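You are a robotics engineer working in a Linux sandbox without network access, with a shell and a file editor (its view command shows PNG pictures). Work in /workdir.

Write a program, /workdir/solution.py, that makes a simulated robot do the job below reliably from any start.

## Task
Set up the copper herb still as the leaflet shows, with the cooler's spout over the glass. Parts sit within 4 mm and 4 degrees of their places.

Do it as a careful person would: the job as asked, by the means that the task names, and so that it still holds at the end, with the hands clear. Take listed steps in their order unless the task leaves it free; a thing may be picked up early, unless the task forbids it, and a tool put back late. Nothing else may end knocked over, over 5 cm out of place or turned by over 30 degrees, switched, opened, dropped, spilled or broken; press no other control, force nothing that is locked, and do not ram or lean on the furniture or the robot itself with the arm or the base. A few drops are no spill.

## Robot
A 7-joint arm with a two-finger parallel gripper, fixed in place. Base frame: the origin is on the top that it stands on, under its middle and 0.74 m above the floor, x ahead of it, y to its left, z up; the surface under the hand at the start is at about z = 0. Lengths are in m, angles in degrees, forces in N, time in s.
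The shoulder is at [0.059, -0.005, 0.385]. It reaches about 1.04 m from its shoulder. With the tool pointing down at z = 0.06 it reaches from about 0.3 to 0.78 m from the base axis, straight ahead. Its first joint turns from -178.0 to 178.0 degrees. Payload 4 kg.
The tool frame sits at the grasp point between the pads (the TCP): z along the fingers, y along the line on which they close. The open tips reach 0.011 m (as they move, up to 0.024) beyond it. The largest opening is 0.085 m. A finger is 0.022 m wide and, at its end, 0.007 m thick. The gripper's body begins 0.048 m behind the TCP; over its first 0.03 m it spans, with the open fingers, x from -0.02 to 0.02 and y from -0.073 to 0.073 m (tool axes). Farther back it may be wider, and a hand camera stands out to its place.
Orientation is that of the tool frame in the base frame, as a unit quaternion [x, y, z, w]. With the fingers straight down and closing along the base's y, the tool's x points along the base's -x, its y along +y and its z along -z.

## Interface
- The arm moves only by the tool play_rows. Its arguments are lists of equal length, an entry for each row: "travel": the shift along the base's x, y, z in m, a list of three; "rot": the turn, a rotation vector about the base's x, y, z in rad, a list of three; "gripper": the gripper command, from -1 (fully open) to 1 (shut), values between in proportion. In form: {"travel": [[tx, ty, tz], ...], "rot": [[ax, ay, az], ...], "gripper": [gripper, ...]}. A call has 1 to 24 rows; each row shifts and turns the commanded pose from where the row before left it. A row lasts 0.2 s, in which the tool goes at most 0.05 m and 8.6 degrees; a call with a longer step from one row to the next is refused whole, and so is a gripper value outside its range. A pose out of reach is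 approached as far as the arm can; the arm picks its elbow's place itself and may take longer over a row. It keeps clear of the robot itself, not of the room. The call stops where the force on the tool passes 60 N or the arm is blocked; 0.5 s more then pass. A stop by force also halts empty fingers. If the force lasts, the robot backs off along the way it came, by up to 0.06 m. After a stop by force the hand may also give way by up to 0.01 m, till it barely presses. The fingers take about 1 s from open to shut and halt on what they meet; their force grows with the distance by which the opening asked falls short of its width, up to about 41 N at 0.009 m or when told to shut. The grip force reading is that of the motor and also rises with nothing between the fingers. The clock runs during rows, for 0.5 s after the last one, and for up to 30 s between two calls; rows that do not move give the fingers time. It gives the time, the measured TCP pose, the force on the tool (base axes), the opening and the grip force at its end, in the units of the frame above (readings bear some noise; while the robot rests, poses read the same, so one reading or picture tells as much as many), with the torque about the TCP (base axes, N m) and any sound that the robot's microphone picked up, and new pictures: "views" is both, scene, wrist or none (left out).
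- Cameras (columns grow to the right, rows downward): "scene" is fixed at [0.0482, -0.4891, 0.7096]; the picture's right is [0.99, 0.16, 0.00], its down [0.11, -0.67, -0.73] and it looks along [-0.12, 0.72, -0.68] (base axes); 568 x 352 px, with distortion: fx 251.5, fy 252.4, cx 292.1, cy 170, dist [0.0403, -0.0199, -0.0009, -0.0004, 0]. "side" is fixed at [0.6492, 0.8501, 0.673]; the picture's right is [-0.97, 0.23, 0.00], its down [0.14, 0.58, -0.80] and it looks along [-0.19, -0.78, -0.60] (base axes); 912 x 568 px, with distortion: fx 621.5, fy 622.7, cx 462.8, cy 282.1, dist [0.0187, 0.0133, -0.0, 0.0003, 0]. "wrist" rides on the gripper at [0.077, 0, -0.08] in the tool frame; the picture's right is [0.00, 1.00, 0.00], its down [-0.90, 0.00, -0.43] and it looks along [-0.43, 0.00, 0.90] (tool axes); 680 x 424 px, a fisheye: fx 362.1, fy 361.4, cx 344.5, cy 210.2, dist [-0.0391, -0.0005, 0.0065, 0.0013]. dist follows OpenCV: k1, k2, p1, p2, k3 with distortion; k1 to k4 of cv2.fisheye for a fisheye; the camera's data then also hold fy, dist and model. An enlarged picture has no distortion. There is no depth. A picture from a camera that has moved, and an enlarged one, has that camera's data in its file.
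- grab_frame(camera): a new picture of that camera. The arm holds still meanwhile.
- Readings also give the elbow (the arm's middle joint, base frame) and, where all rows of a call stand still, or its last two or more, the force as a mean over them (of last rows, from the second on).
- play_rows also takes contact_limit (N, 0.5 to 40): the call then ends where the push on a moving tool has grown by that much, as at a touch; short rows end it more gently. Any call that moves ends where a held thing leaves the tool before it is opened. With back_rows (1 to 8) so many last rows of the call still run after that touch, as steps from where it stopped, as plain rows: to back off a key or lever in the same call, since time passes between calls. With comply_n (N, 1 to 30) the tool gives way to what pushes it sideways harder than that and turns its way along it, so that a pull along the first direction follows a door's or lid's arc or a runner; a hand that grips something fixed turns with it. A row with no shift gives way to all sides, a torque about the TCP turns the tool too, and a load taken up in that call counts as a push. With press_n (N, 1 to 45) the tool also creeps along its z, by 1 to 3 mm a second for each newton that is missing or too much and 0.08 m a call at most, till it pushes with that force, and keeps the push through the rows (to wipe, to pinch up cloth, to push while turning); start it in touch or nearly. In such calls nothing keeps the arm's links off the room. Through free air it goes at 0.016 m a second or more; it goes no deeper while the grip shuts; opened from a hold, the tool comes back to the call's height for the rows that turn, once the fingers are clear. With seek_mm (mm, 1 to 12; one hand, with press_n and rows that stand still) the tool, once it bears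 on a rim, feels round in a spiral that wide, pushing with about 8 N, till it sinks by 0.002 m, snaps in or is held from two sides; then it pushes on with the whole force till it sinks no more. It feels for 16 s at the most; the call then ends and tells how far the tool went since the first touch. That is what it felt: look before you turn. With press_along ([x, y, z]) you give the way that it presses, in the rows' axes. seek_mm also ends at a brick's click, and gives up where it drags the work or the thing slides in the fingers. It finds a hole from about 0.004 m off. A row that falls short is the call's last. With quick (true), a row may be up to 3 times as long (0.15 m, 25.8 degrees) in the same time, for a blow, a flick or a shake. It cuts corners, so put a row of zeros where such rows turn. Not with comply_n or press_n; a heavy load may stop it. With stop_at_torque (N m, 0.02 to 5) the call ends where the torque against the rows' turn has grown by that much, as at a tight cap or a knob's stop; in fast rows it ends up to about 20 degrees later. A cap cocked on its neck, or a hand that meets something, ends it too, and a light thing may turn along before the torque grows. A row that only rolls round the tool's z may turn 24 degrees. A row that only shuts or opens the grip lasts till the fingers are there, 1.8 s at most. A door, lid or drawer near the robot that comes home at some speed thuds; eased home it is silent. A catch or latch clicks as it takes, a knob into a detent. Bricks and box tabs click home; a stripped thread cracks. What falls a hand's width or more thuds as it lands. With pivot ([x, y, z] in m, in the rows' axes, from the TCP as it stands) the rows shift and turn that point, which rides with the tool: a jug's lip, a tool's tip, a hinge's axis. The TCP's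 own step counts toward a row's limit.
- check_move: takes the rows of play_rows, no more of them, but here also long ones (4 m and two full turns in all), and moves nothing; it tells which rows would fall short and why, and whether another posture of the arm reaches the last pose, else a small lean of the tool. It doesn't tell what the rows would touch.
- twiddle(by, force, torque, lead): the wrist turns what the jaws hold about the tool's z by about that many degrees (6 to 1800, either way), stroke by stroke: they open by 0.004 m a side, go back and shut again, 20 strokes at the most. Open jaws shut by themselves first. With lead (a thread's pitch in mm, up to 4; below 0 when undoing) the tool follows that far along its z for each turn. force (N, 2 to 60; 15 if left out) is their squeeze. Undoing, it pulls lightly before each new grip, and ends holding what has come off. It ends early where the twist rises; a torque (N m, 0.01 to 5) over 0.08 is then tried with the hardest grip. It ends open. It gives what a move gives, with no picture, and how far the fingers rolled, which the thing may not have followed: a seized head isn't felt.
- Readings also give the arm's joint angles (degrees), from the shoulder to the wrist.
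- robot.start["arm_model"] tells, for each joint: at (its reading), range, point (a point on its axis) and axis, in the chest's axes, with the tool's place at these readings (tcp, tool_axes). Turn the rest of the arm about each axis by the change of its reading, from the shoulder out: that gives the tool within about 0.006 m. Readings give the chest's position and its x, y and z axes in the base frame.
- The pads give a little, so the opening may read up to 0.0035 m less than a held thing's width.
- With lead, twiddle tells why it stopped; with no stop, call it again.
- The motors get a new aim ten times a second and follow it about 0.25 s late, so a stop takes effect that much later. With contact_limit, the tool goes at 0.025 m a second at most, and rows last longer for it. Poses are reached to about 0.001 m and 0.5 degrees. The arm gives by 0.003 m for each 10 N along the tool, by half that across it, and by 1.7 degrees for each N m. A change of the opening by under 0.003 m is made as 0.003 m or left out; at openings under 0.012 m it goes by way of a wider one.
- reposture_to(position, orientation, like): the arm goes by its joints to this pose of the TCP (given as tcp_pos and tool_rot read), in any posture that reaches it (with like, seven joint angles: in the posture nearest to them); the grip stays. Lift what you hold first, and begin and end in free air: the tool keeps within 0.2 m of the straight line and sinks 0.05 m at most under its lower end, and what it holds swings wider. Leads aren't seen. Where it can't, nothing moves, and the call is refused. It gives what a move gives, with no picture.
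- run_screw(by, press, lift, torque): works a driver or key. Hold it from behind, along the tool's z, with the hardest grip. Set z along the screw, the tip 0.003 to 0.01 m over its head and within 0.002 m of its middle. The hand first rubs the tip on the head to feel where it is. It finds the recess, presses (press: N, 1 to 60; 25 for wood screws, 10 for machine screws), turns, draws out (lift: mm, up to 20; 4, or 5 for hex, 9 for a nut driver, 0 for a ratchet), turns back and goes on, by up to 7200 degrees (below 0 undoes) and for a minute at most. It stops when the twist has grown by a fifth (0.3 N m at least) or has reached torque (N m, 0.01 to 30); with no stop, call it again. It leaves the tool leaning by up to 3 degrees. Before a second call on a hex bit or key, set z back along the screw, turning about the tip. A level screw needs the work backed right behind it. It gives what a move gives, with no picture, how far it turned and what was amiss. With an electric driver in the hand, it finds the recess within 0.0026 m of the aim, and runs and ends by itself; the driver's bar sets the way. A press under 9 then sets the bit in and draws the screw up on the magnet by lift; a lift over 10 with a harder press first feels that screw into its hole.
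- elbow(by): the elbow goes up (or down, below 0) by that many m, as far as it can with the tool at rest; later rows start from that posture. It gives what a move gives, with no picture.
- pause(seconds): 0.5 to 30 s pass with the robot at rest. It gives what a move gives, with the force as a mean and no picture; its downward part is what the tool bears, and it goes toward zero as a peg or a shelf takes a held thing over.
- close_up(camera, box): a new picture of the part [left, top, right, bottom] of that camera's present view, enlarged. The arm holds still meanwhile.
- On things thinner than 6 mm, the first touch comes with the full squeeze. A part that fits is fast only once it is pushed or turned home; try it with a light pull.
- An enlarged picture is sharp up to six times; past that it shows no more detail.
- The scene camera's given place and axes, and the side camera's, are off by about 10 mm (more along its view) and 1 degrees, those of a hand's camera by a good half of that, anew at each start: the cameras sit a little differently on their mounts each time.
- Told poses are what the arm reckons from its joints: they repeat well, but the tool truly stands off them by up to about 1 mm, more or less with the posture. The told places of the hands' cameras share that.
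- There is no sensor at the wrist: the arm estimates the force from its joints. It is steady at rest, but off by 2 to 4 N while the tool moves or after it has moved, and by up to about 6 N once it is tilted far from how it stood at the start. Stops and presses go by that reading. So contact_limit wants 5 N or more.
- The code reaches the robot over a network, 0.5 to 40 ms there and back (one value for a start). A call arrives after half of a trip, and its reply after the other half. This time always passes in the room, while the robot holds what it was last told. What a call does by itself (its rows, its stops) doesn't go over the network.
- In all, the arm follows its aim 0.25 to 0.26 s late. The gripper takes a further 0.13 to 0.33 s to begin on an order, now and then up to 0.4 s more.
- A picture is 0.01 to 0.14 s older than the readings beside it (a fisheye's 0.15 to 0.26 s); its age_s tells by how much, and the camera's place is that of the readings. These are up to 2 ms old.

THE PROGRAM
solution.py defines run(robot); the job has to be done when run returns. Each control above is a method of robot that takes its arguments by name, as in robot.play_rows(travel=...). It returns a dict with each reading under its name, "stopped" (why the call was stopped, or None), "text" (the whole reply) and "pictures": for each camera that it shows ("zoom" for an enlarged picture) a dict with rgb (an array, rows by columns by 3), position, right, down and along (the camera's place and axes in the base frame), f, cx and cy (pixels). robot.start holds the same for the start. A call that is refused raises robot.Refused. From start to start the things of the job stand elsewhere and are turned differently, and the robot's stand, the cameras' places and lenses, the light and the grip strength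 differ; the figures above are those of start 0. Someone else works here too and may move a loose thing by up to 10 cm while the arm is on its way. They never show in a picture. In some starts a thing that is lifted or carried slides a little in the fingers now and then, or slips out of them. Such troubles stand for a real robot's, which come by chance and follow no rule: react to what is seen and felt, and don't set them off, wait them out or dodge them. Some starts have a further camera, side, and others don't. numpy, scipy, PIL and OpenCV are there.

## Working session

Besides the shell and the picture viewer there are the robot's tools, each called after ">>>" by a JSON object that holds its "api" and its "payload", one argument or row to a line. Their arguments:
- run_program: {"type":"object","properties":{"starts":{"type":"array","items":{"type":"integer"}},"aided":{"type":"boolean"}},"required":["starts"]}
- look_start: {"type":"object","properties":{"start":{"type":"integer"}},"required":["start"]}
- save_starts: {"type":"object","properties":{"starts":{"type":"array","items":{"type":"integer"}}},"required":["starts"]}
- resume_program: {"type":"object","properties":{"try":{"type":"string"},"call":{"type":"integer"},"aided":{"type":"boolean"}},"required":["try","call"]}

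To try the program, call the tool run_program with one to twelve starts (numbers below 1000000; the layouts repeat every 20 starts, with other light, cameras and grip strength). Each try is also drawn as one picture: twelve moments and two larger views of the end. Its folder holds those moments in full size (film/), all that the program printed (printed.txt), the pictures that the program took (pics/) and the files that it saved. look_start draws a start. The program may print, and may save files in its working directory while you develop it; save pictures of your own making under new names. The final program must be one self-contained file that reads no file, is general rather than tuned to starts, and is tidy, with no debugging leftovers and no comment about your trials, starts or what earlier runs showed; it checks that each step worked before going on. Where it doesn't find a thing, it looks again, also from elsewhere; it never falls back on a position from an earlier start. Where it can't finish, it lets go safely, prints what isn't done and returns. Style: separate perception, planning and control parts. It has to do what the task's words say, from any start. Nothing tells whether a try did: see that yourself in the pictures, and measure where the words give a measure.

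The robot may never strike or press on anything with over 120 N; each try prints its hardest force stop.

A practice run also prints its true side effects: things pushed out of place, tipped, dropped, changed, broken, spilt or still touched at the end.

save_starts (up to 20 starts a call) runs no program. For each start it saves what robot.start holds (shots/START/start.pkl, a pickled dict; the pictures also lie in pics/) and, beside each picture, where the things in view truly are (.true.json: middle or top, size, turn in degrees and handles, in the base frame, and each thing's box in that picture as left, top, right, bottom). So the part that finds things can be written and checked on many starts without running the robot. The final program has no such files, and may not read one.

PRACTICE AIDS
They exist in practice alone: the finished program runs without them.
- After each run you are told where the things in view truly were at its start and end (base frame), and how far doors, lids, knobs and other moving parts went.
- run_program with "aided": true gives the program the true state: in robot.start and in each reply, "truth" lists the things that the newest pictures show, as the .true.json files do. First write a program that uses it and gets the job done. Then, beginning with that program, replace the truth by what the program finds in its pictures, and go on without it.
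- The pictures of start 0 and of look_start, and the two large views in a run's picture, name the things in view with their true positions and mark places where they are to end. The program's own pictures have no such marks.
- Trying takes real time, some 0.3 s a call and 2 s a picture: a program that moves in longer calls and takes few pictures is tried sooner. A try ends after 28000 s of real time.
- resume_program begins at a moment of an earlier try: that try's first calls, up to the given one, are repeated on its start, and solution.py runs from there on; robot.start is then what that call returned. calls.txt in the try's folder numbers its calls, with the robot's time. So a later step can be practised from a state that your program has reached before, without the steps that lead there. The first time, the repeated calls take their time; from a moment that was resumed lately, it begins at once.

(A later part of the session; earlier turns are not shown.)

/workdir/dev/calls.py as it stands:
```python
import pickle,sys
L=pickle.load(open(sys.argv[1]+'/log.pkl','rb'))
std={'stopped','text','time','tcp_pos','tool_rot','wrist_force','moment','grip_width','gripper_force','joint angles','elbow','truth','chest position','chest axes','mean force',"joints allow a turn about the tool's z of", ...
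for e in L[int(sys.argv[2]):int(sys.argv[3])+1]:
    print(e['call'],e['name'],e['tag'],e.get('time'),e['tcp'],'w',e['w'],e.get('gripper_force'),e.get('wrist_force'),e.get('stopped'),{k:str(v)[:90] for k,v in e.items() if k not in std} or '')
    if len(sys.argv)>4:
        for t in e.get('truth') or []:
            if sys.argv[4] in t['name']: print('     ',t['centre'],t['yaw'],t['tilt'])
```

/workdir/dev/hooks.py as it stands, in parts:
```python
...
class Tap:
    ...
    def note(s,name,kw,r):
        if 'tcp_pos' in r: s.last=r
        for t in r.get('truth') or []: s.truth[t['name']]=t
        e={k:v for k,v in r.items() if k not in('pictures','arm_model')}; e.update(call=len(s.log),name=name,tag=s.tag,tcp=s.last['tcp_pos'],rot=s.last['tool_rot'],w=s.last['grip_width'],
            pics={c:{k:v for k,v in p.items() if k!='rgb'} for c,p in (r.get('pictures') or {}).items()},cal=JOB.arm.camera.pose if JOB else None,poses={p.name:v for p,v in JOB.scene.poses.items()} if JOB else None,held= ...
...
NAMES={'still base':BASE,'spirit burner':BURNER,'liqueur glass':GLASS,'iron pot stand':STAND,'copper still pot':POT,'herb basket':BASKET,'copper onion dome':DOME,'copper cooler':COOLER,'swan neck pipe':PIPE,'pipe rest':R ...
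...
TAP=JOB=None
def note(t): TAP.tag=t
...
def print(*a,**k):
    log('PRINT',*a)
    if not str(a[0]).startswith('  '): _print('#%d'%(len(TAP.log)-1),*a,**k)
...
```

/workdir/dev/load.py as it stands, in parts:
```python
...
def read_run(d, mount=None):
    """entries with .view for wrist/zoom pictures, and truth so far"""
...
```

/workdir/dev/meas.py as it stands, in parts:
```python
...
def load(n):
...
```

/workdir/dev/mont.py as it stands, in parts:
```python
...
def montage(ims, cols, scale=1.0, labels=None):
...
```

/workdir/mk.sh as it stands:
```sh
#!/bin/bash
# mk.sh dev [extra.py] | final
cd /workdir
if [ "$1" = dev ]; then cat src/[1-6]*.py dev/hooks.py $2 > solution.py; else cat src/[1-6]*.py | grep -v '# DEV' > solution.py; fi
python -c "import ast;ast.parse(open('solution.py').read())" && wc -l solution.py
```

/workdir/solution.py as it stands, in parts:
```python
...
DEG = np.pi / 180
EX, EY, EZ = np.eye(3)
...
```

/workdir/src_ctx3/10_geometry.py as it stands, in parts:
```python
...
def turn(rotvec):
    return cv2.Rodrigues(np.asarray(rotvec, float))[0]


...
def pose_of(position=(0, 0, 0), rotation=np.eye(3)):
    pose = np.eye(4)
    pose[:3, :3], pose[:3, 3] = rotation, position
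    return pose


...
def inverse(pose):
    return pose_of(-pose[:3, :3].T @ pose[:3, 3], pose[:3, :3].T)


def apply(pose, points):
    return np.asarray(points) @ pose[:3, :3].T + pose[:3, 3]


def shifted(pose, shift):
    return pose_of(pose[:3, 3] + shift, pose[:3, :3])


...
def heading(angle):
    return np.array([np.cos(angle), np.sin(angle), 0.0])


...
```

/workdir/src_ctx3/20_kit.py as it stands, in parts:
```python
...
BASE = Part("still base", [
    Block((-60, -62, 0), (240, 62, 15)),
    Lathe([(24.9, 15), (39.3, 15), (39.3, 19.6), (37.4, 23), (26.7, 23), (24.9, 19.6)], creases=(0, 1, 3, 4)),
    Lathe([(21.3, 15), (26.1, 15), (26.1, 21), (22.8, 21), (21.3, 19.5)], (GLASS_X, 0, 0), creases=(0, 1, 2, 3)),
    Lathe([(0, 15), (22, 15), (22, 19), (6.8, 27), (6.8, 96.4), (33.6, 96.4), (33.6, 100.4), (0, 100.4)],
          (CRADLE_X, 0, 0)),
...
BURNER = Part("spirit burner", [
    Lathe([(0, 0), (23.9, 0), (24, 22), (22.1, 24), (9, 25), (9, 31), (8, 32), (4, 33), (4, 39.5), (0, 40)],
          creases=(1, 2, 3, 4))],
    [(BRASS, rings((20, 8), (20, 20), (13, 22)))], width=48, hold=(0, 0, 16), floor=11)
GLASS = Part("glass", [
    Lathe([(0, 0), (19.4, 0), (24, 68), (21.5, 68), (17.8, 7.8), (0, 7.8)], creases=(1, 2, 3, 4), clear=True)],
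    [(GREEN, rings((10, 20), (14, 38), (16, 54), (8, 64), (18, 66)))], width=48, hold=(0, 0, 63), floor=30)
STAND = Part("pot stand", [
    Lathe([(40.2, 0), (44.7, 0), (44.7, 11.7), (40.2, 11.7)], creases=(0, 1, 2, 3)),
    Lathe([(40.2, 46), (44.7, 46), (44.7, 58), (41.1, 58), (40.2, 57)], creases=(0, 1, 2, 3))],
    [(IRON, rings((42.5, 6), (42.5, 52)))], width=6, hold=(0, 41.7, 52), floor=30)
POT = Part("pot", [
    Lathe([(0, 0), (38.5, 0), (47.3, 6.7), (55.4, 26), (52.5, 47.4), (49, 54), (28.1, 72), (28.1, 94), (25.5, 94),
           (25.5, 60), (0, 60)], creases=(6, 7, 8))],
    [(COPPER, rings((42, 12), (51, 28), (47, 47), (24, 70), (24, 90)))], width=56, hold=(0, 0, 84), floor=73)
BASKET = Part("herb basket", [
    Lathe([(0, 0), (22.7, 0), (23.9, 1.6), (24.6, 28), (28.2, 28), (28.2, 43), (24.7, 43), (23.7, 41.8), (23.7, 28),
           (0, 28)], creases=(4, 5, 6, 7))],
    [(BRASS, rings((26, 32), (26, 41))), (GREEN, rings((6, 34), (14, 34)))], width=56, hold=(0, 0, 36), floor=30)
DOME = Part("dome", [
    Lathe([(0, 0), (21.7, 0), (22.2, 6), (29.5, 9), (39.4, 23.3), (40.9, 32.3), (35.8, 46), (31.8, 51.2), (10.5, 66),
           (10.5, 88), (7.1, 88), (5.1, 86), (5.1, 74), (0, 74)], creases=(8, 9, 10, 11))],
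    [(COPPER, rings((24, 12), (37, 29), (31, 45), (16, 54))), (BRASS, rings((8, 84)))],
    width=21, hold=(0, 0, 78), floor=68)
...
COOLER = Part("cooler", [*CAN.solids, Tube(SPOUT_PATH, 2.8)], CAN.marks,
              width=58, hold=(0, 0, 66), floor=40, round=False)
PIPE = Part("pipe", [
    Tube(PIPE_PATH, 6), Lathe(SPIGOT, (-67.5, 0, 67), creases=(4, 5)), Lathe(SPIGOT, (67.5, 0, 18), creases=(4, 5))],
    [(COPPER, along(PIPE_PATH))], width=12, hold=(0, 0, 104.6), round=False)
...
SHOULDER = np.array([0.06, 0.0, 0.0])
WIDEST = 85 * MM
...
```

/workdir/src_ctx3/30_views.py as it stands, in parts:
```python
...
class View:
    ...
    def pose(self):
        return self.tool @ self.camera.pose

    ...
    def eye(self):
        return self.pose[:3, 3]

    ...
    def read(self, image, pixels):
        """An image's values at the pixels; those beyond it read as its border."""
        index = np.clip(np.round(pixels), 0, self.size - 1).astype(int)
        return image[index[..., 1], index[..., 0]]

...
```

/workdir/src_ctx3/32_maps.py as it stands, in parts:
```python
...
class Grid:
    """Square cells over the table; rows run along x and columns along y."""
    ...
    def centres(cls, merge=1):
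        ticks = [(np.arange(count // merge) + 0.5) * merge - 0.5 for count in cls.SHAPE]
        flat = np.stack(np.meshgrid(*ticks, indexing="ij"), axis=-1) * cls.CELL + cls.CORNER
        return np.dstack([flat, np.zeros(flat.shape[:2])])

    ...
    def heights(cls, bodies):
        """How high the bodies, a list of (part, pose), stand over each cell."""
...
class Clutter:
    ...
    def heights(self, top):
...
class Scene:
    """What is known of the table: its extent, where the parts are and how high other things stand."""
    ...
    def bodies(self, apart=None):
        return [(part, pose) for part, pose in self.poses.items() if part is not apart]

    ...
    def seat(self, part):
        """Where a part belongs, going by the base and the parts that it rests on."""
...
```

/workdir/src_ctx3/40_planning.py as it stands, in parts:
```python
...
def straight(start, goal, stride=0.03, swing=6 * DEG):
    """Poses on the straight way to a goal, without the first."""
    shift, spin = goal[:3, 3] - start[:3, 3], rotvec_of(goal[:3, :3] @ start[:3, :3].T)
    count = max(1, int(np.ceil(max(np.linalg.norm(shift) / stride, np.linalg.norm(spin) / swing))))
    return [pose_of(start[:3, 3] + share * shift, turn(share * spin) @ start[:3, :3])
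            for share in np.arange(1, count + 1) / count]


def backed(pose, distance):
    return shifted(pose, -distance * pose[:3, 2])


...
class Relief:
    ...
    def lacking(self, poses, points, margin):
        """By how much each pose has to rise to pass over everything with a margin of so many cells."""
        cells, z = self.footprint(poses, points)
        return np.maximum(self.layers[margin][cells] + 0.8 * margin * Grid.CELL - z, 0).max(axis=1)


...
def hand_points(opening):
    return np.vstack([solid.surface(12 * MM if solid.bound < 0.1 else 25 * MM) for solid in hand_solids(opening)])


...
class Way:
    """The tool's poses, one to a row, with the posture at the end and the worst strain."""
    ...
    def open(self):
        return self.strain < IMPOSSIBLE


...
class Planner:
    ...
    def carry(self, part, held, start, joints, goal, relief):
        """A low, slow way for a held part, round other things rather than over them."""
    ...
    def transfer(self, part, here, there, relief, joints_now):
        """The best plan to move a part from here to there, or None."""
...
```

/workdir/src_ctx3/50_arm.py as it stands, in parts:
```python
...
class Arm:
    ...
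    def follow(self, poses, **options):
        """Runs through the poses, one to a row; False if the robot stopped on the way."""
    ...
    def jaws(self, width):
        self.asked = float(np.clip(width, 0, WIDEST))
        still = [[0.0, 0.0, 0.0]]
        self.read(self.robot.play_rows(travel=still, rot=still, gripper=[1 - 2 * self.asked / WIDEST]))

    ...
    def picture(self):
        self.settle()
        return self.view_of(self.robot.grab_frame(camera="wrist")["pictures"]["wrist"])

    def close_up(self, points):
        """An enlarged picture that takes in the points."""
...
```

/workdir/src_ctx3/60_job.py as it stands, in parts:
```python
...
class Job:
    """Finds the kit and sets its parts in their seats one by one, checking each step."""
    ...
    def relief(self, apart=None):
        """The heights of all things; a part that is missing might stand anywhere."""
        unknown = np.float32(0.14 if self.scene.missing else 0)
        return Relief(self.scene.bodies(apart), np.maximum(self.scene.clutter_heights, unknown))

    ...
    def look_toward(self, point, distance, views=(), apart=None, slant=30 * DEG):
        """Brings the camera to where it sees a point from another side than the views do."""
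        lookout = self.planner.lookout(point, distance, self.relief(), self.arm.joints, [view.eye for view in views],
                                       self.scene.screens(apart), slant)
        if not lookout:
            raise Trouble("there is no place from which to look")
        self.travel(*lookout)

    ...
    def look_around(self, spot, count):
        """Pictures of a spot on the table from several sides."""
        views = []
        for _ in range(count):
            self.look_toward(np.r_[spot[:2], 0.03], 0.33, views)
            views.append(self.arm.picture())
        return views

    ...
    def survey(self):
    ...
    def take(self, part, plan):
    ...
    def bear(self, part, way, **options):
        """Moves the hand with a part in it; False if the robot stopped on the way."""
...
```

```bash
cd /workdir && cat > dev/drops.py <<'EOF'

def drops(self):
    scene, arm = self.scene, self.arm
    self.survey()
    rng = np.random.default_rng(int(1e4 * abs(arm.first_view.tool[0, 3])))
    def centre(part):
        return np.array([t for n, t in TAP.truth.items() if NAMES.get(n) is part][0]['centre'])
    for part in (PIPE, DOME, BASKET, COOLER, POT, GLASS, BURNER, STAND):
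        try:
            plan = self.planner.transfer(part, scene.poses[part], scene.seat(part), self.relief(part), arm.joints)
            self.take(part, plan)
            self.bear(part, straight(arm.pose, shifted(arm.pose, 0.03 * EZ), 0.008))
            # a free spot
            H = np.maximum(Grid.heights(scene.bodies(part)), scene.clutter_heights)
            D = ndimage.distance_transform_edt((H < 0.003) & (scene.top > 0)) * Grid.CELL
            R = np.linalg.norm(Grid.centres() - SHOULDER, axis=2)
            C = Grid.centres()
            merit = np.minimum(D, 0.13) - 0.05 * np.linalg.norm(C - arm.pose[:3, 3], axis=2) - 1.0 * ((R < 0.3) | (R > 0.62) | (C[..., 0] < 0.1))
            spot = C.reshape(-1, 3)[merit.argmax()]
            for k in range(30):
                tilt = rng.uniform(*{PIPE: (0, 10), BURNER: (75, 95), STAND: (70, 85), BASKET: (65, 95), POT: (55, 80)}.get(part, (45, 75))) * DEG
                there = pose_of((0, 0, 0), turn(rng.uniform(0, 6.3) * EZ) @ turn(tilt * heading(rng.uniform(0, 6.3))))
                there = shifted(there, spot - apply(there, part.centre) * (1, 1, 0) + (rng.uniform(0.025, 0.06) - apply(there, part.skin)[:, 2].min()) * EZ)
                way = self.planner.carry(part, self.held, arm.pose, arm.joints, there @ inverse(self.held), self.relief(part))
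                if way.open and self.relief(part).lacking(np.array([there @ inverse(self.held)]), hand_points(WIDEST), 1)[0] <= 0:
                    break
            else:
                way = Way([arm.pose], None, 0)
            self.bear(part, way.poses)
        except Trouble as trouble:
            print(trouble)
        self.held = None
        note('drop ' + part.name)
        arm.jaws(WIDEST)
        arm.follow(straight(arm.pose, shifted(backed(arm.pose, 0.05), 0.08 * EZ), 0.015))
        arm.robot.pause(seconds=4)
        scene.poses.pop(part)
        try:
            self.look_toward(arm.pose[:3, 3] * (1, 1, 0), 0.45)
            arm.picture()
            note('search ' + part.name)
            self.look_around(centre(part) + rng.uniform(-0.05, 0.05, 3), 4)
            note('near ' + part.name)
            views = []
            for _ in range(3):
                self.look_toward(centre(part), 0.22, views, slant=40 * DEG)
                views.append(arm.close_up(centre(part) + part.radius * np.vstack([np.eye(3), -np.eye(3)])))
        except Trouble as trouble:
            print(trouble)
        t = [t for n, t in TAP.truth.items() if NAMES.get(n) is part][0]
        print(part.name, t['centre'], t['tilt'])
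        blob = np.linalg.norm(Grid.centres() - centre(part) * (1, 1, 0), axis=2) < part.radius
        scene.clutter_heights = np.maximum(scene.clutter_heights, np.float32(2 * centre(part)[2]) * blob)
        scene.gone = getattr(scene, 'gone', []) + [part]
Scene.missing = property(lambda s: [p for p in (BASE, POT, DOME, COOLER, PIPE, STAND, BASKET, BURNER, GLASS) if p not in s.poses and p not in getattr(s, 'gone', [])])
Job.run = drops
EOF
./mk.sh dev dev/drops.py
```

```text
1658 solution.py
```

>>> {"api": "run_program", "payload": {
  "starts": [30,25,34],
  "aided": true
}}

```text
start 30: the program ran to its end; ended at 98 s after 60 calls; force stops 0; side effects: none; picture: runs/016_start30/film.png
truly, at the start (base frame, m): still base middle [0.535, 0.169, 0.058], turned 14.0 degrees; spirit burner middle [0.098, 0.407, 0.02], turned 97.0 degrees; iron pot stand middle [0.239, 0.312, 0.029], turned 1.0 degrees; copper still pot middle [0.369, 0.396, 0.047], turned 82.0 degrees; herb basket middle [0.297, 0.174, 0.022], turned -109.0 degrees; copper onion dome middle [0.895, 0.214, 0.044], turned 109.0 degrees; liqueur glass middle [0.752, 0.15, 0.034], turned -109.0 degrees; copper cooler middle [0.785, 0.42, 0.053], turned -113.0 degrees; swan neck pipe middle [0.566, 0.421, 0.074], turned -17.0 degrees
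truly, at the end (base frame, m): still base middle [0.535, 0.169, 0.058], turned 14.0 degrees; spirit burner middle [0.098, 0.407, 0.02], turned 97.0 degrees; iron pot stand middle [0.239, 0.312, 0.029], turned 1.0 degrees; copper still pot middle [0.369, 0.396, 0.047], turned 82.0 degrees; herb basket middle [0.297, 0.174, 0.022], turned -109.0 degrees; copper onion dome middle [0.895, 0.214, 0.044], turned 109.0 degrees; liqueur glass middle [0.752, 0.15, 0.034], turned -109.0 degrees; copper cooler middle [0.785, 0.42, 0.053], turned -113.0 degrees; swan neck pipe middle [0.566, 0.421, 0.074], turned -17.0 degrees; pipe rest middle [0.566, 0.421, 0.04], turned -17.0 degrees
Traceback (most recent call last):
  File "solution.py", line 1600, in run
    try: _run(TAP)
         ~~~~^^^^^
  File "solution.py", line 1555, in run
    Job(robot).run()
    ~~~~~~~~~~~~~~^^
  File "solution.py", line 1613, in drops
    self.take(part, plan)
    ~~~~~~~~~^^^^^^^^^^^^
  File "solution.py", line 1468, in take
    arm, grip = self.arm, inverse(self.scene.poses[part]) @ plan.pick
                                                            ^^^^^^^^^
AttributeError: 'NoneType' object has no attribute 'pick'

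start 25: the program ran to its end; ended at 61 s after 38 calls; force stops 0; side effects: none; picture: runs/016_start25/film.png
truly, at the start (base frame, m): still base middle [0.547, 0.222, 0.058], turned 1.0 degrees; spirit burner middle [0.264, 0.337, 0.02], turned -33.0 degrees; iron pot stand middle [0.288, 0.155, 0.029], turned 157.0 degrees; copper still pot middle [0.384, 0.391, 0.047], turned 4.0 degrees; herb basket middle [0.1, 0.29, 0.022], turned 83.0 degrees; copper onion dome middle [0.885, 0.353, 0.044], turned 51.0 degrees; liqueur glass middle [0.73, 0.108, 0.034], turned 58.0 degrees; copper cooler middle [0.75, 0.336, 0.053], turned 99.0 degrees; swan neck pipe middle [0.602, 0.34, 0.074], turned -4.0 degrees; wicker basket middle [0.09, 0.61, 0.065], turned 2.0 degrees; ball of twine middle [0.01, 0.38, 0.035], turned 0.0 degrees; leaflet middle [0.56, 0.631, 0.133], turned -6.0 degrees
truly, at the end (base frame, m): still base middle [0.547, 0.222, 0.058], turned 1.0 degrees; spirit burner middle [0.264, 0.337, 0.02], turned -33.0 degrees; iron pot stand middle [0.288, 0.155, 0.029], turned 157.0 degrees; copper still pot middle [0.384, 0.391, 0.047], turned 4.0 degrees; herb basket middle [0.1, 0.29, 0.022], turned 83.0 degrees; copper onion dome middle [0.885, 0.353, 0.044], turned 51.0 degrees; liqueur glass middle [0.73, 0.108, 0.034], turned 58.0 degrees; copper cooler middle [0.75, 0.336, 0.053], turned 99.0 degrees; swan neck pipe middle [0.602, 0.34, 0.074], turned -4.0 degrees; pipe rest middle [0.602, 0.34, 0.04], turned -4.0 degrees
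Traceback (most recent call last):
  File "solution.py", line 1600, in run
    try: _run(TAP)
         ~~~~^^^^^
  File "solution.py", line 1555, in run
    Job(robot).run()
    ~~~~~~~~~~~~~~^^
  File "solution.py", line 1613, in drops
    self.take(part, plan)
    ~~~~~~~~~^^^^^^^^^^^^
  File "solution.py", line 1468, in take
    arm, grip = self.arm, inverse(self.scene.poses[part]) @ plan.pick
                                                            ^^^^^^^^^
AttributeError: 'NoneType' object has no attribute 'pick'

start 34: the program ran to its end; ended at 74 s after 42 calls; force stops 0; side effects: none; picture: runs/016_start34/film.png
truly, at the start (base frame, m): still base middle [0.462, -0.269, 0.058], turned 12.0 degrees; spirit burner middle [0.404, 0.001, 0.02], turned 63.0 degrees; iron pot stand middle [0.308, -0.101, 0.029], turned 167.0 degrees; copper still pot middle [0.521, 0.074, 0.047], turned -101.0 degrees; herb basket middle [0.266, 0.14, 0.022], turned -12.0 degrees; copper onion dome middle [0.845, -0.39, 0.044], turned 57.0 degrees; liqueur glass middle [0.705, -0.332, 0.034], turned 113.0 degrees; copper cooler middle [0.793, -0.22, 0.053], turned 23.0 degrees; swan neck pipe middle [0.667, -0.062, 0.074], turned -27.0 degrees; wicker basket middle [0.46, 0.403, 0.065], turned -43.0 degrees; ball of twine middle [0.24, 0.297, 0.035], turned -45.0 degrees; pipe rest middle [0.667, -0.062, 0.04], turned -27.0 degrees; leaflet middle [0.82, 0.076, 0.133], turned -44.0 degrees
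truly, at the end (base frame, m): still base middle [0.462, -0.269, 0.058], turned 12.0 degrees; spirit burner middle [0.404, 0.001, 0.02], turned 63.0 degrees; iron pot stand middle [0.308, -0.101, 0.029], turned 167.0 degrees; copper still pot middle [0.521, 0.074, 0.047], turned -101.0 degrees; herb basket middle [0.266, 0.14, 0.022], turned -12.0 degrees; copper onion dome middle [0.845, -0.39, 0.044], turned 57.0 degrees; liqueur glass middle [0.705, -0.332, 0.034], turned 113.0 degrees; copper cooler middle [0.793, -0.22, 0.053], turned 23.0 degrees; swan neck pipe middle [0.667, -0.062, 0.074], turned -27.0 degrees; pipe rest middle [0.667, -0.062, 0.04], turned -27.0 degrees
Traceback (most recent call last):
  File "solution.py", line 1600, in run
    try: _run(TAP)
         ~~~~^^^^^
  File "solution.py", line 1555, in run
    Job(robot).run()
    ~~~~~~~~~~~~~~^^
  File "solution.py", line 1613, in drops
    self.take(part, plan)
    ~~~~~~~~~^^^^^^^^^^^^
  File "solution.py", line 1468, in take
    arm, grip = self.arm, inverse(self.scene.poses[part]) @ plan.pick
                                                            ^^^^^^^^^
AttributeError: 'NoneType' object has no attribute 'pick'
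```

```bash
cd /workdir && rm -rf runs/016_* && sed -i 's/plan = self.planner.transfer(part, scene.poses\[part\], scene.seat(part), self.relief(part), arm.joints)/plan = self.planner.transfer(part, scene.poses[part], scene.poses[part], self.relief(part), arm.joints)\n            if not plan: continue/' dev/drops.py && ./mk.sh dev dev/drops.py
```

```text
1659 solution.py
```

>>> {"api": "run_program", "payload": {
  "starts": [30,25,34],
  "aided": true
}}

```text
start 30: the program ran to its end; ended at 874 s after 414 calls; force stops 0; side effects: al burner on the floor; picture: runs/017_start30/film.png
truly, at the start (base frame, m): still base middle [0.535, 0.169, 0.058], turned 14.0 degrees; spirit burner middle [0.098, 0.407, 0.02], turned 97.0 degrees; iron pot stand middle [0.239, 0.312, 0.029], turned 1.0 degrees; copper still pot middle [0.369, 0.396, 0.047], turned 82.0 degrees; herb basket middle [0.297, 0.174, 0.022], turned -109.0 degrees; copper onion dome middle [0.895, 0.214, 0.044], turned 109.0 degrees; liqueur glass middle [0.752, 0.15, 0.034], turned -109.0 degrees; copper cooler middle [0.785, 0.42, 0.053], turned -113.0 degrees; swan neck pipe middle [0.566, 0.421, 0.074], turned -17.0 degrees
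truly, at the end (base frame, m): still base middle [0.535, 0.169, 0.058], turned 14.0 degrees; spirit burner middle [1.519, 0.517, -0.72], turned -67.0 degrees; iron pot stand middle [0.199, 0.382, 0.029], turned 29.0 degrees; copper still pot middle [0.402, 0.408, 0.047], turned 77.0 degrees; herb basket middle [0.264, 0.135, 0.027], turned -63.0 degrees; copper onion dome middle [0.511, -0.033, 0.044], turned -108.0 degrees; liqueur glass middle [0.334, -0.101, 0.034], turned 175.0 degrees; copper cooler middle [-0.09, -0.345, -0.719], turned 153.0 degrees; swan neck pipe middle [0.678, 0.094, 0.008], turned -19.0 degrees; pipe rest middle [0.566, 0.421, 0.04], turned -17.0 degrees; leaflet middle [0.551, 0.616, 0.133], turned 0.0 degrees; wicker basket middle [0.09, 0.61, 0.065], turned 2.0 degrees; ball of twine middle [0.01, 0.38, 0.035], turned 0.0 degrees
#108 pipe [0.678, 0.094, 0.008] 94
#155 dome [0.511, -0.033, 0.044] 0
#201 herb basket [0.264, 0.135, 0.027] 81
#235 there is no place from which to look
#235 cooler [-0.09, -0.345, -0.719] 90
#284 pot [0.402, 0.408, 0.047] 0
#330 glass [0.334, -0.101, 0.034] 0
#355 there is no place from which to look
#355 spirit burner [1.519, 0.517, -0.72] 0
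#413 pot stand [0.199, 0.382, 0.029] 0

start 25: the program ran to its end; ended at 832 s after 416 calls; force stops 0; side effects: none; picture: runs/017_start25/film.png
truly, at the start (base frame, m): still base middle [0.547, 0.222, 0.058], turned 1.0 degrees; spirit burner middle [0.264, 0.337, 0.02], turned -33.0 degrees; iron pot stand middle [0.288, 0.155, 0.029], turned 157.0 degrees; copper still pot middle [0.384, 0.391, 0.047], turned 4.0 degrees; herb basket middle [0.1, 0.29, 0.022], turned 83.0 degrees; copper onion dome middle [0.885, 0.353, 0.044], turned 51.0 degrees; liqueur glass middle [0.73, 0.108, 0.034], turned 58.0 degrees; copper cooler middle [0.75, 0.336, 0.053], turned 99.0 degrees; swan neck pipe middle [0.602, 0.34, 0.074], turned -4.0 degrees; wicker basket middle [0.09, 0.61, 0.065], turned 2.0 degrees; ball of twine middle [0.01, 0.38, 0.035], turned 0.0 degrees; leaflet middle [0.56, 0.631, 0.133], turned -6.0 degrees
truly, at the end (base frame, m): still base middle [0.547, 0.222, 0.058], turned 1.0 degrees; spirit burner middle [0.261, 0.218, 0.024], turned -134.0 degrees; iron pot stand middle [0.228, 0.294, 0.029], turned 87.0 degrees; copper still pot middle [0.349, 0.426, 0.047], turned 38.0 degrees; herb basket middle [0.101, 0.283, 0.022], turned -81.0 degrees; copper onion dome middle [0.434, 0.116, 0.031], turned -147.0 degrees; liqueur glass middle [0.348, 0.007, 0.034], turned 43.0 degrees; copper cooler middle [0.175, 0.37, 0.021], turned 24.0 degrees; swan neck pipe middle [0.6, 0.053, 0.008], turned -117.0 degrees; ball of twine middle [0.01, 0.38, 0.035], turned 0.0 degrees; wicker basket middle [0.09, 0.61, 0.065], turned 2.0 degrees; pipe rest middle [0.602, 0.34, 0.04], turned -4.0 degrees; leaflet middle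 [0.56, 0.631, 0.133], turned -6.0 degrees
#87 pipe [0.6, 0.053, 0.008] 94
#137 dome [0.434, 0.116, 0.031] 120
#184 herb basket [0.101, 0.283, 0.022] 0
#233 cooler [0.178, 0.368, 0.021] 90
#283 pot [0.349, 0.426, 0.047] 0
#324 glass [0.348, 0.007, 0.034] 0
#369 spirit burner [0.246, 0.202, 0.024] 90
#413 pot stand [0.228, 0.294, 0.029] 0

start 34: the program ran to its end; ended at 821 s after 410 calls; force stops 0; side effects: none; picture: runs/017_start34/film.png
truly, at the start (base frame, m): still base middle [0.462, -0.269, 0.058], turned 12.0 degrees; spirit burner middle [0.404, 0.001, 0.02], turned 63.0 degrees; iron pot stand middle [0.308, -0.101, 0.029], turned 167.0 degrees; copper still pot middle [0.521, 0.074, 0.047], turned -101.0 degrees; herb basket middle [0.266, 0.14, 0.022], turned -12.0 degrees; copper onion dome middle [0.845, -0.39, 0.044], turned 57.0 degrees; liqueur glass middle [0.705, -0.332, 0.034], turned 113.0 degrees; copper cooler middle [0.793, -0.22, 0.053], turned 23.0 degrees; swan neck pipe middle [0.667, -0.062, 0.074], turned -27.0 degrees; wicker basket middle [0.46, 0.403, 0.065], turned -43.0 degrees; ball of twine middle [0.24, 0.297, 0.035], turned -45.0 degrees; pipe rest middle [0.667, -0.062, 0.04], turned -27.0 degrees; leaflet middle [0.82, 0.076, 0.133], turned -44.0 degrees
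truly, at the end (base frame, m): still base middle [0.462, -0.269, 0.058], turned 12.0 degrees; spirit burner middle [0.399, -0.004, 0.02], turned 61.0 degrees; iron pot stand middle [0.326, -0.079, 0.029], turned -75.0 degrees; copper still pot middle [0.423, 0.138, 0.047], turned 87.0 degrees; herb basket middle [0.255, 0.19, 0.027], turned 8.0 degrees; copper onion dome middle [0.523, -0.07, 0.044], turned -130.0 degrees; liqueur glass middle [0.705, -0.332, 0.034], turned 115.0 degrees; copper cooler middle [0.393, 0.255, 0.024], turned -12.0 degrees; swan neck pipe middle [0.514, -0.551, 0.008], turned 133.0 degrees; pipe rest middle [0.667, -0.062, 0.04], turned -27.0 degrees
#88 pipe [0.514, -0.551, 0.008] 94
#136 dome [0.523, -0.07, 0.044] 0
#180 herb basket [0.255, 0.19, 0.027] 81
#231 cooler [0.393, 0.255, 0.024] 90
#277 pot [0.423, 0.138, 0.047] 0
#322 glass [0.705, -0.332, 0.034] 0
#366 spirit burner [0.399, -0.004, 0.02] 0
#410 pot stand [0.326, -0.079, 0.029] 0
```

```bash
cd /workdir && cat > dev/t_show2.py <<'EOF'
exec(open('/workdir/dev/load.py').read())
# usage: cols scale run:cam:tag ...
ims=[];lab=[]
for a in sys.argv[3:]:
    r,c,t=a.split(':'); E,m=read_run('runs/'+r)
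    for e in E:
        if e['cam']==c and e['tag'].startswith(t): ims.append(cv2.imread(e['file'])); lab.append(e['tag'])
cv2.imwrite('v/a.jpg',montage(ims,int(sys.argv[1]),float(sys.argv[2]),lab),[1,90])
EOF
python dev/t_show2.py 6 0.42 017_start25:zoom:'near pipe' 017_start25:zoom:'near dome' 017_start25:zoom:'near cooler' 017_start25:zoom:'near spirit' 017_start34:zoom:'near herb' 017_start34:zoom:'near cooler' 017_start25:zoom:'near pot stand' 017_start34:zoom:'near pipe'; python dev/calls.py runs/017_start30 218 235 cooler | cut -c1-150
```

```text
218 pause drop cooler 448.6 [0.3814, -0.078, 0.2395] w 0.0852 0.0 [0.0, -0.6, -1.9] None 
      [-0.09, -0.345, -0.719] 153.0 90
219 play_rows drop cooler 451.3 [0.5587, -0.0133, 0.4195] w 0.0852 0.0 [-1.2, 0.4, -1.6] None 
      [-0.09, -0.345, -0.719] 153.0 90
220 reposture_to drop cooler 454.1 [0.5588, -0.0135, 0.4207] w 0.0852 0.0 [-0.1, 0.4, -0.9] None 
      [-0.09, -0.345, -0.719] 153.0 90
221 play_rows drop cooler 455.4 [0.5582, -0.0137, 0.2963] w 0.0852 0.0 [-0.7, 0.4, -0.1] None 
      [-0.09, -0.345, -0.719] 153.0 90
222 pause drop cooler 456.4 [0.5583, -0.0137, 0.2967] w 0.0852 0.1 [-0.8, 0.2, -0.2] None 
      [-0.09, -0.345, -0.719] 153.0 90
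223 grab_frame drop cooler None [0.5583, -0.0137, 0.2967] w 0.0852 None None None {'taken': ''}
      [-0.09, -0.345, -0.719] 153.0 90
224 play_rows search cooler 460.7 [0.0612, -0.4075, 0.2984] w 0.0852 0.0 [-0.3, 1.3, 0.2] None 
      [-0.09, -0.345, -0.719] 153.0 90
225 pause search cooler 461.8 [0.0615, -0.4075, 0.2984] w 0.0852 0.1 [1.0, 0.6, -0.2] None 
      [-0.09, -0.345, -0.719] 153.0 90
226 grab_frame search cooler None [0.0615, -0.4075, 0.2984] w 0.0852 None None None {'taken': ''}
      [-0.09, -0.345, -0.719] 153.0 90
227 play_rows search cooler 465.4 [-0.0163, -0.2619, 0.3384] w 0.0852 0.1 [-1.4, 0.2, -0.3] None 
      [-0.09, -0.345, -0.719] 153.0 90
228 pause search cooler 466.4 [-0.0162, -0.2621, 0.3382] w 0.0852 0.0 [-1.3, 0.3, -0.3] None 
      [-0.09, -0.345, -0.719] 153.0 90
229 grab_frame search cooler None [-0.0162, -0.2621, 0.3382] w 0.0852 None None None {'taken': ''}
      [-0.09, -0.345, -0.719] 153.0 90
230 play_rows search cooler 468.8 [0.0903, -0.2461, 0.2979] w 0.0852 0.1 [-1.1, -1.5, 0.1] None 
      [-0.09, -0.345, -0.719] 153.0 90
231 pause search cooler 469.8 [0.0901, -0.2464, 0.2981] w 0.0852 0.0 [-1.1, -1.6, 0.2] None 
      [-0.09, -0.345, -0.719] 153.0 90
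232 grab_frame search cooler None [0.0901, -0.2464, 0.2981] w 0.0852 None None None {'taken': ''}
      [-0.09, -0.345, -0.719] 153.0 90
233 play_rows search cooler 474.9 [-0.0467, -0.402, 0.4459] w 0.0852 0.0 [-2.0, 1.0, -0.3] None 
      [-0.09, -0.345, -0.719] 153.0 90
234 pause search cooler 475.9 [-0.0467, -0.402, 0.4459] w 0.0852 0.1 [-2.0, 1.0, -0.4] None 
      [-0.09, -0.345, -0.719] 153.0 90
235 grab_frame search cooler None [-0.0467, -0.402, 0.4459] w 0.0852 None None None {'taken': ''}
      [-0.09, -0.345, -0.719] 153.0 90
```

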